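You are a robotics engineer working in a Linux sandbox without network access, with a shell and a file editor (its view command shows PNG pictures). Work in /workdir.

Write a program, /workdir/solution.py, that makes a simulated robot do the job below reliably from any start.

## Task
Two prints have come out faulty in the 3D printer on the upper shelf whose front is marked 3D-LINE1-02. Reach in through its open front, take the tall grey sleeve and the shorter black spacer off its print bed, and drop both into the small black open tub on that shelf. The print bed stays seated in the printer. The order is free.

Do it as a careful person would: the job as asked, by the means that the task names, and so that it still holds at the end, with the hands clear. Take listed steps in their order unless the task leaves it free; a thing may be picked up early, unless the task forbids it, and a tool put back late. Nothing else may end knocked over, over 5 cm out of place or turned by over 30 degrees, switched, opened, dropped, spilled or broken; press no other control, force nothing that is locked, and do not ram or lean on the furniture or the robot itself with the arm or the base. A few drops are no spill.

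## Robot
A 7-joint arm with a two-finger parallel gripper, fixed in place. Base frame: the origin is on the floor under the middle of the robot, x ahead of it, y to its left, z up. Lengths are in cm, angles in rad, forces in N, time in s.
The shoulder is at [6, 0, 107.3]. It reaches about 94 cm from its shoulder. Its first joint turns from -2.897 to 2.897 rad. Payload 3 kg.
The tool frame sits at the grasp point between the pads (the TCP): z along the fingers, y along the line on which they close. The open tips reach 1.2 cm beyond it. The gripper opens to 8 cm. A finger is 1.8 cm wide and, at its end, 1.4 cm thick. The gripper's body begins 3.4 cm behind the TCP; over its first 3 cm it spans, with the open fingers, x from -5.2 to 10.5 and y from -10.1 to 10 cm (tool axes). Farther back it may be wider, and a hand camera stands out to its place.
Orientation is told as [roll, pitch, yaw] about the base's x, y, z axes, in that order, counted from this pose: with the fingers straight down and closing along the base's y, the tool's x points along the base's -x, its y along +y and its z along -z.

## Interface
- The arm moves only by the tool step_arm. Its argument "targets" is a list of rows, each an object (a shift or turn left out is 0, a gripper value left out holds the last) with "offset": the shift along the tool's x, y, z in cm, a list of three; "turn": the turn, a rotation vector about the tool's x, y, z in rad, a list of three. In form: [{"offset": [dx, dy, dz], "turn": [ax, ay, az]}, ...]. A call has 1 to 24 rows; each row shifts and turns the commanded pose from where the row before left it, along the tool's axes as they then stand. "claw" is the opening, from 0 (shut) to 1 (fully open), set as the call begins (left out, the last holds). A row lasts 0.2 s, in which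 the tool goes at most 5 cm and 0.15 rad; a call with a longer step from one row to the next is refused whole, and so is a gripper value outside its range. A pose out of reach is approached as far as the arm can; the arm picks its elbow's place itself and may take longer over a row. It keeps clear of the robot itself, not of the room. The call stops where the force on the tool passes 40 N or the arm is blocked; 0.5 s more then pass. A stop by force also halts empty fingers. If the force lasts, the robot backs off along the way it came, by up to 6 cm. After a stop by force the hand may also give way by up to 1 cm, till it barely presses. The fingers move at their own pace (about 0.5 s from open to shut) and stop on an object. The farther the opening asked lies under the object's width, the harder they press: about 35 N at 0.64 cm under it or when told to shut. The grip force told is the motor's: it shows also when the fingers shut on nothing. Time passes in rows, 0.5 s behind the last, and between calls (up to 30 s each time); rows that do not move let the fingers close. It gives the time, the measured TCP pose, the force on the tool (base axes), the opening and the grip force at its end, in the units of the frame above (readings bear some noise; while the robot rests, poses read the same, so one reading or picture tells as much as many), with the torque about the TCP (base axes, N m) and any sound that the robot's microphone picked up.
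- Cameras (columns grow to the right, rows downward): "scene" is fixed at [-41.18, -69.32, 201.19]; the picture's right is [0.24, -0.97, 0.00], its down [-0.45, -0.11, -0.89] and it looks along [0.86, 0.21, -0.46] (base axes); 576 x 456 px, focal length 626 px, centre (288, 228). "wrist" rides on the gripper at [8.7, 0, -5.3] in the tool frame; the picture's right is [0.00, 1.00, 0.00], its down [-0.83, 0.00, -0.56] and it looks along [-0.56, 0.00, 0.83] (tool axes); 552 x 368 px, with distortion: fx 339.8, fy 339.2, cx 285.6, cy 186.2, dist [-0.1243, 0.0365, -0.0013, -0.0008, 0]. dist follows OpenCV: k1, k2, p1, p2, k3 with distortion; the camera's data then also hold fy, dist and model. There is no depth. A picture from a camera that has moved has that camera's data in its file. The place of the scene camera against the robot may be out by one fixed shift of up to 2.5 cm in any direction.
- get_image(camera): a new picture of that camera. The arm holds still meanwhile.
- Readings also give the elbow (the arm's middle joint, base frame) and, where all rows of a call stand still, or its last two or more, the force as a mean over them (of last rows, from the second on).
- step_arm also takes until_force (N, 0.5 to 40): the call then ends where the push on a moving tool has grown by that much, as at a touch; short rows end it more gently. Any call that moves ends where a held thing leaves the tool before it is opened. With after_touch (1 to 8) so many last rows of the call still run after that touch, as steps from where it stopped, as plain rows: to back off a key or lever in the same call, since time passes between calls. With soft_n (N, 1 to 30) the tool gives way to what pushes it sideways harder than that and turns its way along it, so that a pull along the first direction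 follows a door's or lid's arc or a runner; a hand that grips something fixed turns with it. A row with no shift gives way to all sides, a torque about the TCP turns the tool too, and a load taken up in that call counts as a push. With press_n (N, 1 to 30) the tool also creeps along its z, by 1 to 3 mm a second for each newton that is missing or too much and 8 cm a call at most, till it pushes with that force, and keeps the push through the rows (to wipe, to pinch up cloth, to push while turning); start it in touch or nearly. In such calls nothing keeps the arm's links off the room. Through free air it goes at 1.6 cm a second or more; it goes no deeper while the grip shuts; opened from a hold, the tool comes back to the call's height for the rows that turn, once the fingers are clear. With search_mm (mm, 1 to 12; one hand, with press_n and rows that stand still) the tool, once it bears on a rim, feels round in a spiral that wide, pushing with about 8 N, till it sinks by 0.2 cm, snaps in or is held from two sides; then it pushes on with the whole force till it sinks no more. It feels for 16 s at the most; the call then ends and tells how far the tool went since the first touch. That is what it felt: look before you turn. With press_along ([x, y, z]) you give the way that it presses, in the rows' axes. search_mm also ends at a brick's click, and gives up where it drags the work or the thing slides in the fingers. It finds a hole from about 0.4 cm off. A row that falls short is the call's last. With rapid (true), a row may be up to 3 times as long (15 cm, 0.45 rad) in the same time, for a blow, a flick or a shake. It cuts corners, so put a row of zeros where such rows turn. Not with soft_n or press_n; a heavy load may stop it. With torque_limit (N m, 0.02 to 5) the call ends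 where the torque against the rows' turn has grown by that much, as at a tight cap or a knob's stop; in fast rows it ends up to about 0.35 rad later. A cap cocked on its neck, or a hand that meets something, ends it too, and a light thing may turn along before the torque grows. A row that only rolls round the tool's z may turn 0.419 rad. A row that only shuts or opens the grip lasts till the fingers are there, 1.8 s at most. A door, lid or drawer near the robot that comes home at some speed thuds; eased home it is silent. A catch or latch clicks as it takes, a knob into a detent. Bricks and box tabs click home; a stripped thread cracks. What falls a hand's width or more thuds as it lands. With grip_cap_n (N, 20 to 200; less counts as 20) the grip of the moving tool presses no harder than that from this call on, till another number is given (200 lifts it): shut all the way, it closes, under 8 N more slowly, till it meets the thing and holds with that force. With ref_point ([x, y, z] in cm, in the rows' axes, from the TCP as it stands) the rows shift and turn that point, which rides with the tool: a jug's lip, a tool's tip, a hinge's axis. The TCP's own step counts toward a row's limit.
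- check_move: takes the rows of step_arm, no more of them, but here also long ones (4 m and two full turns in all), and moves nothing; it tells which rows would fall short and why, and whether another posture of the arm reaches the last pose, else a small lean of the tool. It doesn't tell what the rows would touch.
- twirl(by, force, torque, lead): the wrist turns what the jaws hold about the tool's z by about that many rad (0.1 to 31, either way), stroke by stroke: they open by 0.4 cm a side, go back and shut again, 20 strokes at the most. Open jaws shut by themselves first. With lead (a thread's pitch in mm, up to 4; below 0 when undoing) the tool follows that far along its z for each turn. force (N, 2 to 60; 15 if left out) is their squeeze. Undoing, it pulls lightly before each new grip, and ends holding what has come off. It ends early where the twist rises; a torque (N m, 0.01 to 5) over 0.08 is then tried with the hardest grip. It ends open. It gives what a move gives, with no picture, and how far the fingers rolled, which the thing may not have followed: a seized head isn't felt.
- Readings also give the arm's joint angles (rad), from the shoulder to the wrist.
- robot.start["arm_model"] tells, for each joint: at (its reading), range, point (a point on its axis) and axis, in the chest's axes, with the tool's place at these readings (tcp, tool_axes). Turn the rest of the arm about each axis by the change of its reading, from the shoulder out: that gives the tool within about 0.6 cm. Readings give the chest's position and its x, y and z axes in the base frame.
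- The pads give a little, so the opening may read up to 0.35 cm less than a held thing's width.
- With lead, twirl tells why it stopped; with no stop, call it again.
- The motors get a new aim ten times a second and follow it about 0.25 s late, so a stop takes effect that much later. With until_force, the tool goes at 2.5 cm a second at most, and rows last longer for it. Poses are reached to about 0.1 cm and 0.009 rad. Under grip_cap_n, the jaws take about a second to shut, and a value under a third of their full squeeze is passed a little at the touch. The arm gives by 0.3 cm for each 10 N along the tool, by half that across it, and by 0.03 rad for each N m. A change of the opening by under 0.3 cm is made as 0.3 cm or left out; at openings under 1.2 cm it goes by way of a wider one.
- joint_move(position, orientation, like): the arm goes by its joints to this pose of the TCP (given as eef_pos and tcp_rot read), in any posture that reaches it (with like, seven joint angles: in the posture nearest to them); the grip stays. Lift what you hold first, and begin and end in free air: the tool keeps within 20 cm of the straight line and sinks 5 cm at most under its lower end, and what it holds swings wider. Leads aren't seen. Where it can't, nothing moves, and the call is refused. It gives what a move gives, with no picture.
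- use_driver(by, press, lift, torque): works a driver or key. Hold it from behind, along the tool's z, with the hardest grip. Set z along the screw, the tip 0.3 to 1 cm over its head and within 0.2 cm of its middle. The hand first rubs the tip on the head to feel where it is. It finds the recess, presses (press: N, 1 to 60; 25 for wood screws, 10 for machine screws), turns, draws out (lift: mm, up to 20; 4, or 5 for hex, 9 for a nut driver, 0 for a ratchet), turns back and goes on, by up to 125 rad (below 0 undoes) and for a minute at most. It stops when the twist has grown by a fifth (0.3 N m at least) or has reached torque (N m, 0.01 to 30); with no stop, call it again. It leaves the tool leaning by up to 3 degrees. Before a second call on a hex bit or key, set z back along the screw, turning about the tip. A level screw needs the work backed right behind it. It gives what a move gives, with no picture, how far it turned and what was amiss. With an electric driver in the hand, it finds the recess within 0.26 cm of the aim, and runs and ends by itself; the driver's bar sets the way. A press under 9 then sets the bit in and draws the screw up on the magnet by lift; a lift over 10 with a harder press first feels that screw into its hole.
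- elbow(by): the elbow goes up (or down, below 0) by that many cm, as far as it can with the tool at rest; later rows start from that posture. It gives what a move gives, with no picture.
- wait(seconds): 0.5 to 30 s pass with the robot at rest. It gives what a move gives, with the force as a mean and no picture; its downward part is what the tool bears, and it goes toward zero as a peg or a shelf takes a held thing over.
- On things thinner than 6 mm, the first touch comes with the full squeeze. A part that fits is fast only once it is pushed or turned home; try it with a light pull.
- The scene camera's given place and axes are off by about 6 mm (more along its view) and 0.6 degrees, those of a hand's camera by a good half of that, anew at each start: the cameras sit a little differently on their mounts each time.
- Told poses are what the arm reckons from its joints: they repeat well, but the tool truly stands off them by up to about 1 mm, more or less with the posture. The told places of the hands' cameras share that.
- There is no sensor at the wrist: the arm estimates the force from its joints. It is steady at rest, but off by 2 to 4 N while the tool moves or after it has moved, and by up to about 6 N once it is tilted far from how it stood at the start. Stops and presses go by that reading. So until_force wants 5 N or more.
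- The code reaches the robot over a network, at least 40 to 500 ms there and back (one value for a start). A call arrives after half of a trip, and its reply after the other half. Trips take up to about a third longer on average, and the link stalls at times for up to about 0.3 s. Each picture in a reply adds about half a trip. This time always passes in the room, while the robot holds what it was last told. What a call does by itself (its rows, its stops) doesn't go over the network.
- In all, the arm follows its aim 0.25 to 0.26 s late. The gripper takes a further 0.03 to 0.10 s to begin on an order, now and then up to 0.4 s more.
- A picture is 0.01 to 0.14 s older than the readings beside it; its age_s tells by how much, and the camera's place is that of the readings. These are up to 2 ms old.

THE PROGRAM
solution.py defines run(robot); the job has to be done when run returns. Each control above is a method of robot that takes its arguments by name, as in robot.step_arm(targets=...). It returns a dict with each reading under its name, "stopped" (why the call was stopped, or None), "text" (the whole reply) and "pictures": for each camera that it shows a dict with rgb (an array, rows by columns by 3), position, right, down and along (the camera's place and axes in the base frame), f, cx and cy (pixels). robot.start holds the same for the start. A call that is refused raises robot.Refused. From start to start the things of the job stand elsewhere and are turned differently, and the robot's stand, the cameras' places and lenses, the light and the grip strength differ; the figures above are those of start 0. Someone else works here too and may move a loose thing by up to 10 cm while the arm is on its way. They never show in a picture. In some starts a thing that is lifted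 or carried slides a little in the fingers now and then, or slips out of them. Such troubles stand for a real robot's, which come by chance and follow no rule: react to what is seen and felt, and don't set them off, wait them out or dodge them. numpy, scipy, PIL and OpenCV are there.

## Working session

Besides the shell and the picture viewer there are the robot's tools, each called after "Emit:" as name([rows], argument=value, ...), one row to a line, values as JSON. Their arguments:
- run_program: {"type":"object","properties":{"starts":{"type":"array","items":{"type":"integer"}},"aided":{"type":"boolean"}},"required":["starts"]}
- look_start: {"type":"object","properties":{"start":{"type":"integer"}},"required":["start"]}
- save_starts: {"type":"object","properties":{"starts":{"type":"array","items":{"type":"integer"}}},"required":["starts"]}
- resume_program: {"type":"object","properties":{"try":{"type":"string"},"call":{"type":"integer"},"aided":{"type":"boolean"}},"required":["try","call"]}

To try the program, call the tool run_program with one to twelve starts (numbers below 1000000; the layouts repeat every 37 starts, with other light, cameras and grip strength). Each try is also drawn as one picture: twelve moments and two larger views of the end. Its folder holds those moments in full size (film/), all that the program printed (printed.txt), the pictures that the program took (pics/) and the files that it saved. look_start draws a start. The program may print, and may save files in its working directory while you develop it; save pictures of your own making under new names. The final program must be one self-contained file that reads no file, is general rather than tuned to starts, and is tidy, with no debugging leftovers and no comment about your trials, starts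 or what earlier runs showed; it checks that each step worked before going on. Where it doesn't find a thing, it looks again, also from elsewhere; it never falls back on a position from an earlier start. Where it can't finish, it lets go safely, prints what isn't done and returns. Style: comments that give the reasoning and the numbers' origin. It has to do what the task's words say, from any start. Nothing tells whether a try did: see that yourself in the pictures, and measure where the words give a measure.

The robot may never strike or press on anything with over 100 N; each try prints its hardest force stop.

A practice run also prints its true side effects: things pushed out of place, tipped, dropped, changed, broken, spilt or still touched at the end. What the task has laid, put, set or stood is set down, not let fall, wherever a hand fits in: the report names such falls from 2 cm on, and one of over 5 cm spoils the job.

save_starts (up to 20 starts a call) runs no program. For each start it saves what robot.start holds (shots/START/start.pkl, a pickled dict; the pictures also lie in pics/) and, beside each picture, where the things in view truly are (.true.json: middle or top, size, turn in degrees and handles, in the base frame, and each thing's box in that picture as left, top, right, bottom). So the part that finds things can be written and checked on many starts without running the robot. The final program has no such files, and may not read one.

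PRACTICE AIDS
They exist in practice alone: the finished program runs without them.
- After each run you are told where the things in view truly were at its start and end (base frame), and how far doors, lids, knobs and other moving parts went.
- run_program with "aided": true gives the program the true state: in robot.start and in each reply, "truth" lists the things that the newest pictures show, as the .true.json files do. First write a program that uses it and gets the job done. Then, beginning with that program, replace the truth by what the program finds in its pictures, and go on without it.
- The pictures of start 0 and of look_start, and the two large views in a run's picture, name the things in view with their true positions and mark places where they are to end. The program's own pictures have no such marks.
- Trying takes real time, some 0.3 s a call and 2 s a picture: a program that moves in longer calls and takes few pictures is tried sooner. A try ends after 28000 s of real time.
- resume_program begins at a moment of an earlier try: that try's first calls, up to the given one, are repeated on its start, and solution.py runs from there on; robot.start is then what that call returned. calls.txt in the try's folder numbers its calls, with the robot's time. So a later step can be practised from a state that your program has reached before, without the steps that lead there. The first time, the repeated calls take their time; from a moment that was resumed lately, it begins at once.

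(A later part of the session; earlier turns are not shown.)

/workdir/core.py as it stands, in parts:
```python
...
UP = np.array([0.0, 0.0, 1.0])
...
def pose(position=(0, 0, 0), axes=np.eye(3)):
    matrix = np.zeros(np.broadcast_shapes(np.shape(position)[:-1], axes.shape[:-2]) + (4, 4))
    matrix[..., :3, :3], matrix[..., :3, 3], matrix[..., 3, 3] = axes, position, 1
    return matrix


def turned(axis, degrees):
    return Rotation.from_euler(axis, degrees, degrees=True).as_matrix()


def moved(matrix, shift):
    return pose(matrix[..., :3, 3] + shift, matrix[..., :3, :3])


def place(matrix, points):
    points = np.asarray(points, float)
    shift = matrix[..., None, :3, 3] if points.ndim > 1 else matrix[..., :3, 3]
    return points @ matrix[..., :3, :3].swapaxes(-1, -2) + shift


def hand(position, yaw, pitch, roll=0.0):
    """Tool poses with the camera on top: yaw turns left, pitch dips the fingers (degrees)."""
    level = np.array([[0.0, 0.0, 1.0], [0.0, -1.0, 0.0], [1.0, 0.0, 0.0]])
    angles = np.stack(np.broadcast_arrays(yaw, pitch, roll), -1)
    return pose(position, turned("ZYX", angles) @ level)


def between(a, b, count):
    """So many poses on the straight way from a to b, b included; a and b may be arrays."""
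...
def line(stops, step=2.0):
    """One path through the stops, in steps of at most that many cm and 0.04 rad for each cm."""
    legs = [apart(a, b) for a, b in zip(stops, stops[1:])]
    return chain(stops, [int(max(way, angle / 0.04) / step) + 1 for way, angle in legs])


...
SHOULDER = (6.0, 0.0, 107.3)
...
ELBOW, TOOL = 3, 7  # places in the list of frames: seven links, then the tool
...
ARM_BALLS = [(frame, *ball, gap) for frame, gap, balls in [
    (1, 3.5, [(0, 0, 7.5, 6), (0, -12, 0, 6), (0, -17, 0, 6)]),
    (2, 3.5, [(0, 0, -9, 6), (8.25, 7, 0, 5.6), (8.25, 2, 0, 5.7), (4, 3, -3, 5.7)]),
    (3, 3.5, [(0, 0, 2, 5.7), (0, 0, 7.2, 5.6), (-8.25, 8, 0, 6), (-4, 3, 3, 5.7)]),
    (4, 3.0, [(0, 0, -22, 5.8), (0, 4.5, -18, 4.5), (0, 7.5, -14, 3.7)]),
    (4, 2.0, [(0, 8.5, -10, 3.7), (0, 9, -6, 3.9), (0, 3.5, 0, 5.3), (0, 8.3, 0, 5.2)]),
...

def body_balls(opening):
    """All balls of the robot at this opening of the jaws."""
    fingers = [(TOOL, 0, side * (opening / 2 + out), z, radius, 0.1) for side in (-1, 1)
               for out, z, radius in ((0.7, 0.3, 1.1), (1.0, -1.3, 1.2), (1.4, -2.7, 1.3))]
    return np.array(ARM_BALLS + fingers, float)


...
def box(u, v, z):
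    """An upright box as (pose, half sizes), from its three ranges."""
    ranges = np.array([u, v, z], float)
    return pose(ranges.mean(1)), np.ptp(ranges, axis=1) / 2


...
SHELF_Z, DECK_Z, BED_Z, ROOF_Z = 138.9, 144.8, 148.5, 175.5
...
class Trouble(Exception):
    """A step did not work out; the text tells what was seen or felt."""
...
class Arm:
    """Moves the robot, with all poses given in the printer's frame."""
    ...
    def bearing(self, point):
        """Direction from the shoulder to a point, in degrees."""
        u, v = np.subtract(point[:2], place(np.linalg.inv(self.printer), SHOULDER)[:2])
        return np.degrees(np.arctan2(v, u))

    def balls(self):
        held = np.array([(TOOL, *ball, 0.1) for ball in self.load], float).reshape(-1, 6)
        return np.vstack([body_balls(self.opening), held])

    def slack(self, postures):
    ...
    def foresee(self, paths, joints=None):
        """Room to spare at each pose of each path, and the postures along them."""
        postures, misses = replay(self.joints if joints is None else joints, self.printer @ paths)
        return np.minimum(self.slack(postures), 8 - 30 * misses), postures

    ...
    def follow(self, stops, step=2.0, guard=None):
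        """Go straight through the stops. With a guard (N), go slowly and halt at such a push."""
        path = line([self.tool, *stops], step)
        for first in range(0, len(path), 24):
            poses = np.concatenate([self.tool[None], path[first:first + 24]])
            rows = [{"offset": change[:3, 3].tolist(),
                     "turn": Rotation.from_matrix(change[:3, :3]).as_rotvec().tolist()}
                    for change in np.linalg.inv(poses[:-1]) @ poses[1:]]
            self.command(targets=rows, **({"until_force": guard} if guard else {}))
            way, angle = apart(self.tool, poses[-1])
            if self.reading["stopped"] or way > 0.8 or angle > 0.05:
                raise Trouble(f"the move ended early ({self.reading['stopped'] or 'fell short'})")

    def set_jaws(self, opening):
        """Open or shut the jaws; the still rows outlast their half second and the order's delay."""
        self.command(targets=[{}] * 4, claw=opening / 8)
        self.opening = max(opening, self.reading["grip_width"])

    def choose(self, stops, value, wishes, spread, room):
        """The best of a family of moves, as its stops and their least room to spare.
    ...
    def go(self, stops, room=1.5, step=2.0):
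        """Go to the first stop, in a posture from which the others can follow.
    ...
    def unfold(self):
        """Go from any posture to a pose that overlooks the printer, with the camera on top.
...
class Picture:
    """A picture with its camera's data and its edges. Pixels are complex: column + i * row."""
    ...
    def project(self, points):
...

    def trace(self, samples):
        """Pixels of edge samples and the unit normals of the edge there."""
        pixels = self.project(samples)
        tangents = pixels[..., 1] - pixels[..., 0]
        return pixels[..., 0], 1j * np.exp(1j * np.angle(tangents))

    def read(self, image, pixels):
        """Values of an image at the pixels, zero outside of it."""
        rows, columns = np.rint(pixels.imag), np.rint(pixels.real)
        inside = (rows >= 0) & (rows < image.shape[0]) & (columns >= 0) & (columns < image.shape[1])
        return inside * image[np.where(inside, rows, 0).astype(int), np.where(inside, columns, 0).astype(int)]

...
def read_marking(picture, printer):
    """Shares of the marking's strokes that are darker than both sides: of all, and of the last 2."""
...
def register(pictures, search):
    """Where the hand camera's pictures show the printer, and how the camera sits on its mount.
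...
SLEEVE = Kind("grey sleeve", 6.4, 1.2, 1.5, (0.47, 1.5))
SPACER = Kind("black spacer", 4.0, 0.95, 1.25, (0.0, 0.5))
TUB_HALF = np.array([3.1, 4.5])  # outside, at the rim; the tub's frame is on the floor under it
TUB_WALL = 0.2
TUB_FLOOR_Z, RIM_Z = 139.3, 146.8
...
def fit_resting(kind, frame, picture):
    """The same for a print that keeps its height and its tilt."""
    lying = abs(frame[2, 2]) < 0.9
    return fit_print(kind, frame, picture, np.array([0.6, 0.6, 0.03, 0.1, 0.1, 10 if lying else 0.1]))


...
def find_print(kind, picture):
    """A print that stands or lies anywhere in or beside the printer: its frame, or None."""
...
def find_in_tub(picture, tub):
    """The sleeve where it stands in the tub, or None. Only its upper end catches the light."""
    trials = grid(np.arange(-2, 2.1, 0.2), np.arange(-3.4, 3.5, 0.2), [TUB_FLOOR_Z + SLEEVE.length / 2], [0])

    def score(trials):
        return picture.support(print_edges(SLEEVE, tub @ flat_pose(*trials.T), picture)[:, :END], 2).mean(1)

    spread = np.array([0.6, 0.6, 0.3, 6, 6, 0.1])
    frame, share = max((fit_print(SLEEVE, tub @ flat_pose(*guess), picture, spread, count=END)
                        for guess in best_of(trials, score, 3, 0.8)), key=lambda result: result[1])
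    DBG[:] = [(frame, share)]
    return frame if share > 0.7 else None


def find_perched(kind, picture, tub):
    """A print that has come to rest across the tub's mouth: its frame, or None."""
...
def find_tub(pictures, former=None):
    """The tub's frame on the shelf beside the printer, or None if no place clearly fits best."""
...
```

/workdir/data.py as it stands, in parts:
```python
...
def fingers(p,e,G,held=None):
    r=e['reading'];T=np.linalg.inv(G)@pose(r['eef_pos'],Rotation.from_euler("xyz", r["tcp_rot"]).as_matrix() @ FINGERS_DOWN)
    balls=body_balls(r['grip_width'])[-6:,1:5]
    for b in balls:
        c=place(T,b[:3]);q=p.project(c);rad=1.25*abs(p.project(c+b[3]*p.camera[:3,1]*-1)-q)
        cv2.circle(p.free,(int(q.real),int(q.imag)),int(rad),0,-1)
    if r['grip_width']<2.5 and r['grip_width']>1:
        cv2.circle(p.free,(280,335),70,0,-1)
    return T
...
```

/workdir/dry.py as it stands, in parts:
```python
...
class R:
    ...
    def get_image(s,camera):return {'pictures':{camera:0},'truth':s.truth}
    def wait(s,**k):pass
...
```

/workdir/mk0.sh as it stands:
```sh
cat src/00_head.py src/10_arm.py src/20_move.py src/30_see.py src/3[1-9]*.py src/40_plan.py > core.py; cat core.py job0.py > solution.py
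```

```bash
cd /workdir && cat > src/40_plan.py <<'E'


# ---------------------------------------------------------------------------------------------
# Where the hand looks from, takes a print and leaves it
# ---------------------------------------------------------------------------------------------

CAMERA_IN_TOOL = np.array([8.7, 0.0, -5.3])
LIFT = 0.7  # clears the bed, and leaves the camera its room under the roof

Grip = namedtuple("Grip", "stops opening least")


def print_box(kind, frame):
    return frame, np.array([kind.foot_radius, kind.foot_radius, kind.length / 2])


def tub_boxes(tub):
    """The tub's four walls."""
    (x, y), z = TUB_HALF, (SHELF_Z, RIM_Z)
    walls = [box((side * x, side * (x - TUB_WALL)), (-y, y), z) for side in (-1, 1)]
    walls += [box((-x, x), (side * y, side * (y - TUB_WALL)), z) for side in (-1, 1)]
    return [(tub @ frame, half) for frame, half in walls]


def print_balls(kind, frame):
    """Balls inside a print's outline, along its axis."""
    reach = kind.length / 2 - kind.radius
    centres = place(frame, np.linspace(-reach, reach, 4)[:, None] * UP)
    return [(*centre, kind.radius) for centre in centres]


def backed(tools, way, slope=0.0):
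    """The poses drawn back against the way that the fingers point, level or rising by the slope."""
    ahead = tools[..., :3, 2] * (1, 1, 0)
    ahead /= np.linalg.norm(ahead, axis=-1, keepdims=True)
    slope = np.radians(slope)[..., None]
    return moved(tools, way * (np.sin(slope) * UP - np.cos(slope) * ahead))


def plan_view(arm, target, distance, yaw, pitch):
    """A pose near the wished one from which the hand camera sees the target over the fingers."""
    def stops(trials):
        distance, yaw, pitch, aside, below = trials.T
        # The camera's axis dips 34 degrees more than the fingers do.
        sight = hand((0, 0, 0), yaw + aside, pitch + 34 - below)[:, :3, 2]
        return [hand(target - distance[:, None] * sight, yaw, pitch) @ pose(-CAMERA_IN_TOOL)]

    wish, scale = np.array([distance, yaw, pitch, 0, 8]), np.array([4, 15, 8, 8, 5])
    return arm.choose(stops, lambda trials: -np.square((trials - wish) / scale).sum(1) / 2,
                      [wish], scale, room=2.0)[0]


def plan_grip(arm, kind, frame):
    """The best grip of a print: a stop 7 cm before it, one just over the grip, and the grip.

    On the bed the hand comes in level, as the roof leaves the camera only about 2 cm; a dip near
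    27 degrees keeps the gripper's body off the bed and the wrist under the roof. Where reach or
    room run short, the print is taken nearer its top and nearer the fingertips.
    """
    axis = frame[:3, 2] * (1 if frame[2, 2] > 0 else -1)
    yaw = arm.bearing(frame[:3, 3]) / 2
    # Yaw, pitch, the place along the axis, how far the TCP stays short of it, the way's slope.
    if axis[2] > 0.95:
        choices = [(2 * kind.radius, (yaw, 27, 1.0, 0, 0), (15, 6, 0.4, 0.2, 8))]
    else:
        # The jaws close level, so the print's heading sets the yaw: across its flanks or its ends.
        heading = np.degrees(np.arctan2(axis[1], axis[0]))
        choices = [(width, (yaw + (heading + turn - yaw + 90) % 180 - 90, 55, 0, 0.5, 40), (8, 15, 0.5, 0.2, 15))
                   for width, turn in ((2 * kind.radius, 0), (kind.length, 90))]

    def stops(trials):
        yaw, pitch, along, short, slope = trials.T
        along = np.minimum(along, kind.length / 2 - 0.2)  # the pad still covers 1 cm of the print
        grips = hand(frame[:3, 3] + along[:, None] * axis, yaw, pitch)
        grips = moved(grips, -np.clip(short, 0, 0.7)[:, None] * grips[:, :3, 2])
        above = moved(grips, LIFT * UP)
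        return [backed(above, 7, np.maximum(slope, 0)), above, grips]

    grips, opening = [], arm.opening
    for play in (3.6, 1.6):
        for width, wish, scale in choices:
            arm.opening = min(width + play, 8)
            way, least = arm.choose(stops, lambda trials: -np.square((trials - wish) / scale).sum(1) / 6,
                                    [wish], scale, room=1.0)
            grips.append(Grip(way, arm.opening, least))
        best = max(grips, key=lambda grip: min(grip.least, 0.1))
        if best.least > -0.1:
            break
    arm.opening = opening
    return best


def plan_release(arm, kind, held, tub, toward, occupied):
    """Stops that bring the held print into the tub's mouth, with the hand clear all round.

    The print goes to the end that lies toward the given direction, and keeps off the occupied
    places, which are the tops of prints that stand in the tub.
    """
    ends = place(held, np.array([-0.5, 0, 0.5])[:, None] * kind.length * UP)
    radii = np.array([kind.foot_radius, kind.radius, kind.radius])
    end = np.sign(tub[:3, 1] @ toward)

    def survey(tools):
        """Foot, middle and top in the tub's frame, their margins in its mouth, and the lean."""
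        tools = np.linalg.inv(tub) @ tools
        points, axis = place(tools, ends), tools[:, :3, :3] @ held[:3, 2]
        across = np.sqrt(1 - np.clip(axis, -1, 1) ** 2)  # how far a ring reaches along each axis
        margins = (TUB_HALF - TUB_WALL - np.abs(points[..., :2]) - radii[:, None] * across[:, None, :2]).min(-1)
        # The upper end may overhang the rim: with the middle well inside, the print tips in.
        upper = np.where(axis[:, 2] > 0, 2, 0)
        margins[np.arange(len(tools)), upper] += kind.radius + 1.5 * across[:, 2]
        margins[:, 1] = (TUB_HALF - TUB_WALL - np.abs(points[:, 1, :2])).min(-1) - kind.radius
        return points, margins.min(-1), across[:, 2]

    def stops(trials):
        tools = hand(trials[:, :3], *trials[:, 3:].T)
        points, _, lean = survey(tools)
        lowest = points[..., 2].min(-1) - lean * kind.foot_radius
        over = moved(tools, np.maximum(RIM_Z + 1.2 - lowest, 0.1)[:, None] * UP)
        return [backed(moved(over, 1.5 * UP), 6), over, tools]

    def value(trials):
        points, margin, lean = survey(stops(trials)[-1])
        for top in occupied:
            apart = np.linalg.norm(points[..., :2] - place(np.linalg.inv(tub), top)[:2], axis=-1)
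            margin = np.minimum(margin, (apart - radii).min(-1) - SLEEVE.radius)
        return 8 * (np.minimum(margin, 1.1) + 0.1 * margin - 0.1 * points[:, 1, 2] - 2 * lean ** 2
                    + 0.3 * end * points[:, 1, 1] * (not occupied))

    wishes = [(*place(tub, (0, y, RIM_Z + 3)), yaw, 28, 0) for y, yaw in ((-end, -50), (end, -35), (end, -65))]
    way, least = arm.choose(stops, value, wishes, (1, 1, 1, 12, 8, 8), room=0.8)
    if least < -0.3 or survey(way[-1][None])[1][0] < 0.2:
        raise Trouble("the hand can't get over the tub")
    return way
E
cat > src/50_job.py <<'E'


# ---------------------------------------------------------------------------------------------
# The job
# ---------------------------------------------------------------------------------------------

# Views as (target, distance, yaw, pitch). The tub is seen from several sides, as it is black in
# a dark corner. The first view of the prints takes in the whole bed.
TUB_VIEWS = [((-12, -37, 145), *view) for view in ((30, -40, 20), (25, -50, 30), (22, -35, 36), (22, -65, 36))]
PRINT_VIEWS = [((-3, 1, BED_Z), 26, 0, 16), ((-9, -17, DECK_Z), 28, -20, 20), ((-6, 14, BED_Z), 26, 15, 18),
               ((-20, -32, SHELF_Z), 30, -45, 30), ((-21, -8, SHELF_Z), 30, -10, 30), ((0, -5, BED_Z), 22, 25, 20)]
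GUARD = 12.0  # N; twice the error of the force that the arm estimates


class Job:
    def __init__(self, robot):
        self.robot, self.arm = robot, Arm(robot)
        self.mount = np.eye(4)  # how the hand camera sits off its told pose
        self.tub = None
        self.left = [SLEEVE, SPACER]  # sleeve first: it stays standing, where it can be seen
        self.places = {}              # frames of the prints that are left, as last seen
        self.sleeve_top = None        # where the sleeve's top is, once it stands in the tub
        self.held = None              # kind and frame, in the tool's frame, of the print in hand
        self.way_in = []              # the stops of the last grip

    def look(self):
        """A picture of the hand camera in the printer's frame, with fingers and load masked."""
        picture = Picture(self.robot.get_image(camera="wrist")["pictures"]["wrist"])
        picture.camera = np.linalg.inv(self.arm.printer) @ picture.camera @ self.mount
        for ball in finger_balls(self.arm.reading["grip_width"]) + self.arm.load:
            picture.hide(place(self.arm.tool, ball[:3]), 1.15 * ball[3])
        return picture

    def look_from(self, target, distance, yaw, pitch):
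        self.avoid()
        self.arm.go(plan_view(self.arm, np.array(target, float), distance, yaw, pitch))
        return self.look()

    def avoid(self, target=None):
        """Tell the arm of the loose things; what isn't found yet blocks all of its likely places.

        Of the print to be gripped only the core counts: the hand's balls keep 1 cm to spare.
        """
        things = [box((-24, 6), (-44, -30), (SHELF_Z, RIM_Z))] if self.tub is None else tub_boxes(self.tub)
        for kind in self.left:
            if kind is target:
                things.append((self.places[kind], np.array([0.4, 0.4, kind.length / 2 - 0.3])))
            elif kind in self.places:
                things.append(print_box(kind, self.places[kind]))
        self.arm.things = things

    def find_printer(self):
        """Place the printer roughly with the scene camera. The arm may hide it, so it ducks."""
        picture = self.robot.start["pictures"]["scene"]
        for _ in range(3):
            printer, lead = find_printer(Picture(picture))
            if lead > 0.2:
                self.arm.printer = printer
                return
            if self.arm.tool[2, 3] > SHOULDER[2] + 10:
                self.arm.follow([moved(self.arm.tool, -8 * UP)], guard=GUARD)
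            picture = self.robot.get_image(camera="scene")["pictures"]["scene"]
        raise Trouble("the scene camera doesn't show the printer")

    def settle(self, pictures, search):
        """Correct the printer's frame and the camera's mount, if the pictures show the printer."""
        change, mount, share = register(pictures, search)
        if share < 0.55:
            return False
        self.arm.printer, self.mount = self.arm.printer @ change, self.mount @ mount
        for picture in pictures:
            picture.camera = np.linalg.inv(change) @ picture.camera @ mount
        return True

    def survey(self):
        """Measure the printer with the hand camera, read its marking and find the tub."""
        self.find_printer()
        self.avoid()
        self.arm.unfold()
        for turn in (-12, 24, None):
            front = self.look()
            if self.settle([front], search=6):
                whole, last_sign = read_marking(front, np.eye(4))
                if whole > 0.6 and last_sign > 0.45:
                    break
            if turn is None:
                raise Trouble("no printer marked 3D-LINE1-02 is in view")
            tool = backed(self.arm.tool, 2)
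            self.arm.follow([pose(tool[:3, 3], turned("z", turn) @ tool[:3, :3])], guard=GUARD)
        beside = [self.look_from(*view) for view in TUB_VIEWS[:2]]
        bed = self.look_from(*self.print_view(0))
        if not self.settle([front, *beside, bed], search=0.5):
            raise Trouble("the pictures of the printer don't agree")
        self.seek_tub(beside)
        self.note_prints(bed)

    def print_view(self, number):
        target, distance, yaw, pitch = PRINT_VIEWS[number]
        return target, distance, yaw + self.arm.bearing((0, 0)) / 2 * (target[1] > -25), pitch

    def seek_tub(self, pictures):
        """Find the tub in the pictures, adding views from elsewhere till its place is clear."""
        for view in TUB_VIEWS[::-1] + [None]:
            tub = find_tub(pictures[-3:], self.tub)
            if tub is not None:
                self.tub = tub
                return
            if view is None:
                raise Trouble("the tub isn't to be seen")
            pictures.append(self.look_from(*view))

    def note_prints(self, picture):
        """Note the prints that the picture shows, and tell which these are."""
        found = {kind: find_print(kind, picture) for kind in self.left}
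        found = {kind: frame for kind, frame in found.items() if frame is not None}
        self.places.update(found)
        return list(found)

    def choose_grip(self, kinds):
        """The first of these prints that the hand can get at, and its grip."""
        for kind in kinds:
            self.avoid(kind)
            grip = plan_grip(self.arm, kind, self.places[kind])
            if grip.least > -0.3:
                return kind, grip
        return None

    def seek_print(self):
        """Look round till a print is seen that can be gripped."""
        for number in range(len(PRINT_VIEWS)):
            choice = self.choose_grip(self.note_prints(self.look_from(*self.print_view(number))))
            if choice:
                return choice
        raise Stuck("no print that is left can be seen and reached")

    def pick(self, kind, grip):
        """Take a print. It is sighted three times on the way in, as someone may move it."""
        arm, (ready, above, at) = self.arm, grip.stops
        arm.set_jaws(grip.opening)
        self.avoid()
        arm.go([ready])
        planned, shift = self.places[kind], np.zeros(3)
        for leg in ([], [between(ready, above, 2)[0]], [above, at]):
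            arm.follow([moved(stop, shift) for stop in leg], 1.0, GUARD)
            frame, share = fit_resting(kind, self.places[kind], self.look())
            if share < 0.5 or apart(frame, self.places[kind])[0] > (0.4 if leg else 0.8):
                raise Trouble(f"the {kind.name} is no longer where it was")
            self.places[kind], shift = frame, (frame - planned)[:3, 3]
        self.way_in = [moved(stop, shift) for stop in grip.stops]
        arm.set_jaws(0)
        self.check_hold(kind)
        self.held = kind, np.linalg.inv(arm.tool) @ self.places.pop(kind)
        arm.load = print_balls(*self.held)
        arm.follow([self.way_in[1]], 0.5, GUARD + 3)

    def check_hold(self, kind):
        # The pads give by up to 0.35 cm.
        if self.arm.reading["grip_width"] < 2 * kind.radius - 0.5:
            raise Trouble(f"the jaws don't hold the {kind.name}")

    def drop(self):
        """Carry the held print over the tub, look once more, and let it go in the tub's mouth."""
        arm, (kind, held) = self.arm, self.held
        # The sleeve goes to the far end, which leaves the easier end to the spacer.
        toward = (self.tub[:3, 3] - place(np.linalg.inv(arm.printer), SHOULDER)) * (1 if kind is SLEEVE else -1)
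        occupied = [] if self.sleeve_top is None else [self.sleeve_top]
        for _ in range(3):
            self.avoid()
            way, tub = plan_release(arm, kind, held, self.tub, toward, occupied), self.tub
            arm.go(way)
            self.check_hold(kind)
            self.seek_tub([self.look()])
            shift = (self.tub - tub)[:3, 3]
            if np.linalg.norm(shift) < 0.6 and abs(self.tub[:3, 0] @ tub[:3, 1]) < 0.08 and apart(arm.tool, way[0])[0] < 1:
                break
        else:
            raise Trouble("the tub doesn't stay in its place")
        way = [moved(stop, shift) for stop in way]
        arm.follow(way[1:], 1.0, GUARD)
        self.check_hold(kind)
        self.let_go()
        arm.follow(way[1::-1], 1.0, GUARD)
        self.check_tub(kind)

    def let_go(self):
        self.arm.set_jaws(min(self.arm.reading["grip_width"] + 1.5, 8))
        self.held, self.arm.load = None, []

    def check_tub(self, kind):
        """Look into the tub after a drop. Inside, the black spacer can't be told from the dark,
        so it counts as in when it is neither across the mouth nor on the shelf around."""
        self.arm.set_jaws(6)
        pictures = [self.look()]
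        self.seek_tub(pictures)
        self.left.remove(kind)
        if SLEEVE not in self.left:
            sleeve = find_in_tub(pictures[-1], self.tub)
            self.sleeve_top = None if sleeve is None else place(sleeve, SLEEVE.length / 2 * UP)

    def recover(self):
        """After a hitch: if the jaws are empty, open them and draw back the way they point."""
        arm = self.arm
        arm.reading = self.robot.wait(seconds=2)  # what moves comes to rest
        if self.held and arm.reading["grip_width"] > 1.0:
            return
        self.held, arm.load = None, []
        arm.set_jaws(max(arm.opening, 6))
        self.avoid()
        ways = np.array([between(arm.tool, backed(arm.tool, 7, slope), 5) for slope in (10, 0, 25, 45)])
        slack = np.minimum(arm.foresee(ways)[0], 0.5).sum(1)
        arm.follow([ways[slack.argmax(), -1]], 1.0, GUARD)

    def clear_bed(self):
        """Bring the prints to the tub one by one, taking up again after each hitch."""
        choice, hitches = self.choose_grip([kind for kind in self.left if kind in self.places]), 0
        while self.left:
            try:
                if not self.held:
                    self.pick(*(choice or self.seek_print()))
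                self.drop()
            except Trouble as trouble:
                hitches += 1
                if hitches > 8:
                    raise
                print(f"Trying again: {trouble}.")
                self.recover()
            choice = None

    def withdraw(self):
        """End with empty jaws and the hand clear. A print still in hand is set down where it stood."""
        if self.held:
            ready, above, at = self.way_in
            self.avoid()
            self.arm.go([above, at], room=0.5)
            self.arm.follow([at], 0.5, GUARD)
            self.let_go()
            self.arm.follow([above, ready], 1.0, GUARD)
        if self.tub is not None:
            self.avoid()
            self.arm.go(plan_view(self.arm, np.array([-12, -20, DECK_Z]), 38, -25, 20))


class Stuck(Exception):
    pass


def run(robot):
    job = Job(robot)
    try:
        job.survey()
        job.clear_bed()
    except (Trouble, Stuck, robot.Refused) as trouble:
        print(f"Giving up: {trouble}.")
    try:
        job.withdraw()
    except (Trouble, robot.Refused) as trouble:
        print(f"The hand isn't clear: {trouble}.")
    for kind in job.left:
        print(f"Not done: the {kind.name} isn't in the tub.")
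E
python - <<'E'
s=open('src/10_arm.py').read()
s=s.replace('''def body_balls(opening):
    """All balls of the robot at this opening of the jaws."""
    fingers = [(TOOL, 0, side * (opening / 2 + out), z, radius, 0.1) for side in (-1, 1)
               for out, z, radius in ((0.7, 0.3, 1.1), (1.0, -1.3, 1.2), (1.4, -2.7, 1.3))]
    return np.array(ARM_BALLS + fingers, float)
''','''def finger_balls(opening):
    """Balls (x, y, z, radius) round the fingers at this opening, in the tool's frame."""
    return [(0, side * (opening / 2 + out), z, radius) for side in (-1, 1)
            for out, z, radius in ((0.7, 0.3, 1.1), (1.0, -1.3, 1.2), (1.4, -2.7, 1.3))]
''')
open('src/10_arm.py','w').write(s)
s=open('src/20_move.py').read()
s=s.replace('''        held = np.array([(TOOL, *ball, 0.1) for ball in self.load], float).reshape(-1, 6)
        return np.vstack([body_balls(self.opening), held])
''','''        return np.array(ARM_BALLS + [(TOOL, *ball, 0.1) for ball in finger_balls(self.opening) + self.load])
''')
s=s.replace('''        path = line([self.tool, *stops], step)
''','''        path = line([self.tool, *stops], step) if len(stops) else []
''')
open('src/20_move.py','w').write(s)
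s=open('src/30_see.py').read()
s=s.replace('''    def trace(self''','''    def hide(self, centre, radius):
        """Leave out what a ball covers in the picture."""
        middle, edge = self.project(np.array([centre, centre - radius * self.camera[:3, 1]]))
        cv2.circle(self.free, (int(middle.real), int(middle.imag)), int(abs(edge - middle)) + 4, 0, -1)
        self.fields = {}

    def trace(self''')
open('src/30_see.py','w').write(s)
s=open('src/34_things.py').read()
s=s.replace('''    return frame if share > 0.7 else None


def find_perched''','''    return frame if share > 0.5 else None


def find_perched''')
open('src/34_things.py','w').write(s)
s=open('data.py').read()
s=s.replace("balls=body_balls(r['grip_width'])[-6:,1:5]","balls=np.array(finger_balls(r['grip_width']))")
open('data.py','w').write(s)
E
cat > devlog.py <<'E'


# ---- development logger (not part of the final program)
import pickle, sys
np.set_printoptions(suppress=True, precision=2, linewidth=200)
_run = run
class _Spy:
    def __init__(s, robot):
        s.r = robot; s.start = robot.start; s.Refused = robot.Refused; s.log = []; s.last = robot.start; s.job = None
    def __getattr__(s, name):
        f = getattr(s.r, name)
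        def g(**k):
            r = f(**k)
            if name == 'get_image':
                j = s.job; fr = sys._getframe(1); tags = []
                while fr and len(tags) < 3: tags.append(fr.f_code.co_name); fr = fr.f_back
                t = r.get('truth'); t = t if isinstance(t, list) or t is None else t['things']
                s.log.append(dict(tag='<'.join(tags[1:]), cam=r['pictures'][k['camera']], truth=t, G=j.arm.printer, mount=j.mount, load=j.arm.load, held=j.held and (j.held[0].name, j.held[1]),
                                  tub=j.tub, reading={a: b for a, b in s.last.items() if a not in ('pictures', 'truth')}))
            else:
                s.last = r
                if r.get('stopped') or 'sound' in r: print('  !', r.get('stopped'), r.get('sound'), 't', r['clock'], s.job.arm.tool[:3, 3], 'now', (np.linalg.inv(s.job.arm.printer) @ [*r['eef_pos'], 1])[:3])
            return r
        return g
_init = Job.__init__
def _new(self, robot):
    robot.job = self; _init(self, robot)
Job.__init__ = _new
def run(robot):
    spy = _Spy(robot)
    try: _run(spy)
    finally: pickle.dump(spy.log, open('log.pkl', 'wb'))
E
cat > mk.sh <<'E'
cat src/[0-4]*.py > core.py; cat core.py src/50_job.py $@ > solution.py
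E
sh mk.sh devlog.py; python -c "import solution"
```

```text
(no output)
```

Emit:
run_program(starts=[61,62,63], aided=true)

```text
start 61: the program ran to its end; ended at 143 s after 44 calls; force stops 0; side effects: none; picture: runs/015_start61/film.png
truly, at the start (base frame, cm): printed sleeve middle [67.0, -10.0, 151.7], turned -90.0 degrees; purge tub middle [60.0, -44.9, 142.8], turned -128.0 degrees; printed spacer middle [66.5, -1.0, 150.5], turned -90.0 degrees; upper right printer start key middle [55.0, -28.4, 141.7], slid to -0.0 (shut 0.0, open 0.2); print bed middle [71.5, -8.6, 148.1], turned -90.0 degrees
truly, at the end (base frame, cm): printed sleeve middle [60.4, -44.5, 140.6], turned -117.0 degrees; purge tub middle [59.7, -44.7, 142.8], turned -127.0 degrees; printed spacer middle [57.4, -44.4, 143.4], turned -126.0 degrees; upper right printer start key middle [55.0, -28.4, 141.7], slid to -0.0 (shut 0.0, open 0.2); upper right printer bed-down key middle [55.0, -33.2, 141.7], slid to -0.0 (shut 0.0, open 0.2); upper right printer top lid middle [70.3, -8.6, 175.2], turned to -0.0 degrees (shut 0.0, open 100.0); print bed middle [71.5, -8.6, 148.1], turned -90.0 degrees; upper right printer middle [71.5, -8.6, 157.2], turned -90.0 degrees; upper right printer bed lift middle [75.1, -8.6, 146.6], slid to -0.0 (shut -0.2, open 16.9)
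truly, parts that move: upper right printer start key slides from 0 (shut) to 2 (open) mm: -0 at the start, -0 to -0 on the way, -0 at the end; upper right printer bed lift slides from -2 (shut) to 169 (open) mm: -0 at the start, -0 to -0 on the way, -0 at the end; upper right printer top lid turns from 0 (shut) to 100 (open) degrees: -0 at the start, -0 to -0 on the way, -0 at the end; upper right printer bed-down key slides from 0 (shut) to 2 (open) mm: -0 at the start, -0 to -0 on the way, -0 at the end

start 62: the program ran to its end; ended at 131 s after 46 calls; force stops 0; side effects: none; picture: runs/015_start62/film.png
truly, at the start (base frame, cm): printed sleeve middle [72.0, -5.0, 151.7], turned -90.0 degrees; purge tub middle [61.2, -42.0, 142.8], turned -169.0 degrees; printed spacer middle [71.5, 4.0, 150.5], turned -90.0 degrees; upper right printer start key middle [60.0, -23.4, 141.7], slid to -0.0 (shut 0.0, open 0.2); upper right printer bed-down key middle [60.0, -28.2, 141.7], slid to -0.0 (shut 0.0, open 0.2); print bed middle [76.5, -3.6, 148.1], turned -90.0 degrees; upper right printer bed lift middle [80.1, -3.6, 146.6], slid to -0.0 (shut -0.2, open 16.9); upper right printer middle [76.5, -3.6, 157.2], turned -90.0 degrees; snap hook middle [48.6, -52.0, 130.9], turned -90.0 degrees
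truly, at the end (base frame, cm): printed sleeve middle [61.4, -42.1, 142.5], turned 146.0 degrees; purge tub middle [61.5, -41.8, 142.8], turned -168.0 degrees; printed spacer middle [63.4, -44.2, 141.5], turned -178.0 degrees; upper right printer start key middle [60.0, -23.4, 141.7], slid to -0.0 (shut 0.0, open 0.2); upper right printer bed-down key middle [60.0, -28.2, 141.7], slid to -0.0 (shut 0.0, open 0.2); upper right printer top lid middle [75.3, -3.6, 175.2], turned to -0.0 degrees (shut 0.0, open 100.0); print bed middle [76.5, -3.6, 148.1], turned -90.0 degrees; upper right printer middle [76.5, -3.6, 157.2], turned -90.0 degrees; upper right printer bed lift middle [80.1, -3.6, 146.6], slid to -0.0 (shut -0.2, open 16.9)
truly, parts that move: upper right printer start key slides from 0 (shut) to 2 (open) mm: -0 at the start, -0 to -0 on the way, -0 at the end; upper right printer bed-down key slides from 0 (shut) to 2 (open) mm: -0 at the start, -0 to -0 on the way, -0 at the end; upper right printer bed lift slides from -2 (shut) to 169 (open) mm: -0 at the start, -0 to -0 on the way, -0 at the end; upper right printer top lid turns from 0 (shut) to 100 (open) degrees: -0 at the start, -0 to -0 on the way, -0 at the end

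start 63: the program ran to its end; ended at 146 s after 44 calls; force stops 0; side effects: none; picture: runs/015_start63/film.png
truly, at the start (base frame, cm): printed sleeve middle [54.4, -40.3, 151.7], turned -135.0 degrees; purge tub middle [26.7, -62.6, 142.8], turned 43.0 degrees; printed spacer middle [60.5, -33.6, 150.5], turned -135.0 degrees
truly, at the end (base frame, cm): printed sleeve middle [28.4, -62.8, 142.8], turned -141.0 degrees; purge tub middle [26.5, -62.5, 142.8], turned 43.0 degrees; printed spacer middle [28.0, -64.8, 141.4], turned 180.0 degrees; upper right printer start key middle [32.9, -44.8, 141.7], slid to -0.0 (shut 0.0, open 0.2); upper right printer bed-down key middle [29.6, -48.2, 141.7], slid to -0.0 (shut 0.0, open 0.2); upper right printer top lid middle [57.8, -41.6, 175.2], turned to -0.0 degrees (shut 0.0, open 100.0); print bed middle [58.6, -42.5, 148.1], turned -135.0 degrees; upper right printer middle [58.6, -42.5, 157.2], turned -135.0 degrees; upper right printer bed lift middle [61.2, -45.1, 146.6], slid to -0.0 (shut -0.2, open 16.9)
truly, parts that move: upper right printer top lid turns from 0 (shut) to 100 (open) degrees: -0 at the start, -0 to -0 on the way, -0 at the end; upper right printer bed lift slides from -2 (shut) to 169 (open) mm: -0 at the start, -0 to -0 on the way, -0 at the end; upper right printer start key slides from 0 (shut) to 2 (open) mm: -0 at the start, -0 to -0 on the way, -0 at the end; upper right printer bed-down key slides from 0 (shut) to 2 (open) mm: -0 at the start, -0 to -0 on the way, -0 at the end; upper right printer power switch turns from -11 (shut) to 11 (open) degrees: 11 at the start, 11 to 11 on the way, 11 at the end
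```

View /workdir/runs/015_start61/film.png

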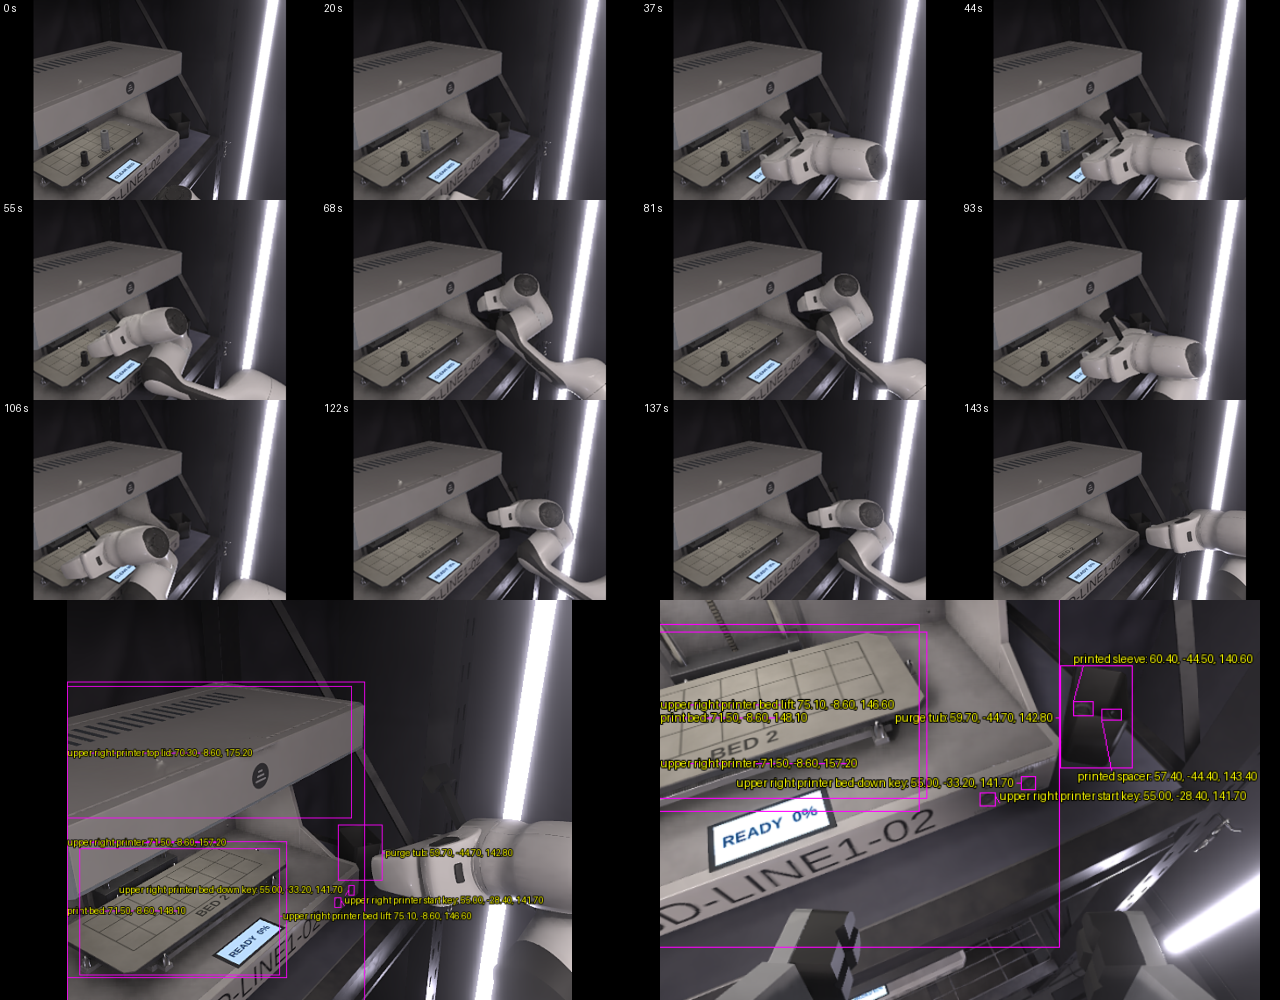

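```bash
cd /workdir && ls runs/015_start61 runs/015_start61/film | head -40; cut -c1-110 runs/015_start61/calls.txt | head -50
```

```text
runs/015_start61:
calls.txt
film
film.png
log.pkl
pics
printed.txt
solution.py

runs/015_start61/film:
00_0s.png
01_20s.png
02_37s.png
03_44s.png
04_55s.png
05_68s.png
06_81s.png
07_93s.png
08_106s.png
09_122s.png
10_137s.png
11_143s.png
1 20.3 s step_arm
2 23.0 s step_arm
3 23.3 s get_image
4 29.8 s step_arm
5 30.2 s get_image
6 32.4 s step_arm
7 32.8 s get_image
8 37.2 s step_arm
9 37.6 s get_image
10 43.8 s step_arm
11 46.6 s step_arm
12 47.0 s get_image
13 49.5 s step_arm
14 49.9 s get_image
15 52.8 s step_arm
16 53.1 s get_image
17 55.5 s step_arm
18 56.8 s step_arm
19 68.3 s step_arm
20 68.7 s get_image
21 74.5 s step_arm
22 76.4 s step_arm
23 81.0 s step_arm
24 82.9 s step_arm
25 83.4 s get_image
26 92.6 s step_arm
27 93.0 s get_image
28 96.7 s step_arm
29 99.6 s step_arm
30 100.1 s get_image
31 102.6 s step_arm
32 103.0 s get_image
33 105.8 s step_arm
34 106.3 s get_image
35 108.7 s step_arm
36 110.0 s step_arm
37 122.2 s step_arm
38 122.6 s get_image
39 128.6 s step_arm
40 130.4 s step_arm
41 135.1 s step_arm
42 137.1 s step_arm
43 137.5 s get_image
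44 143.2 s step_arm
```

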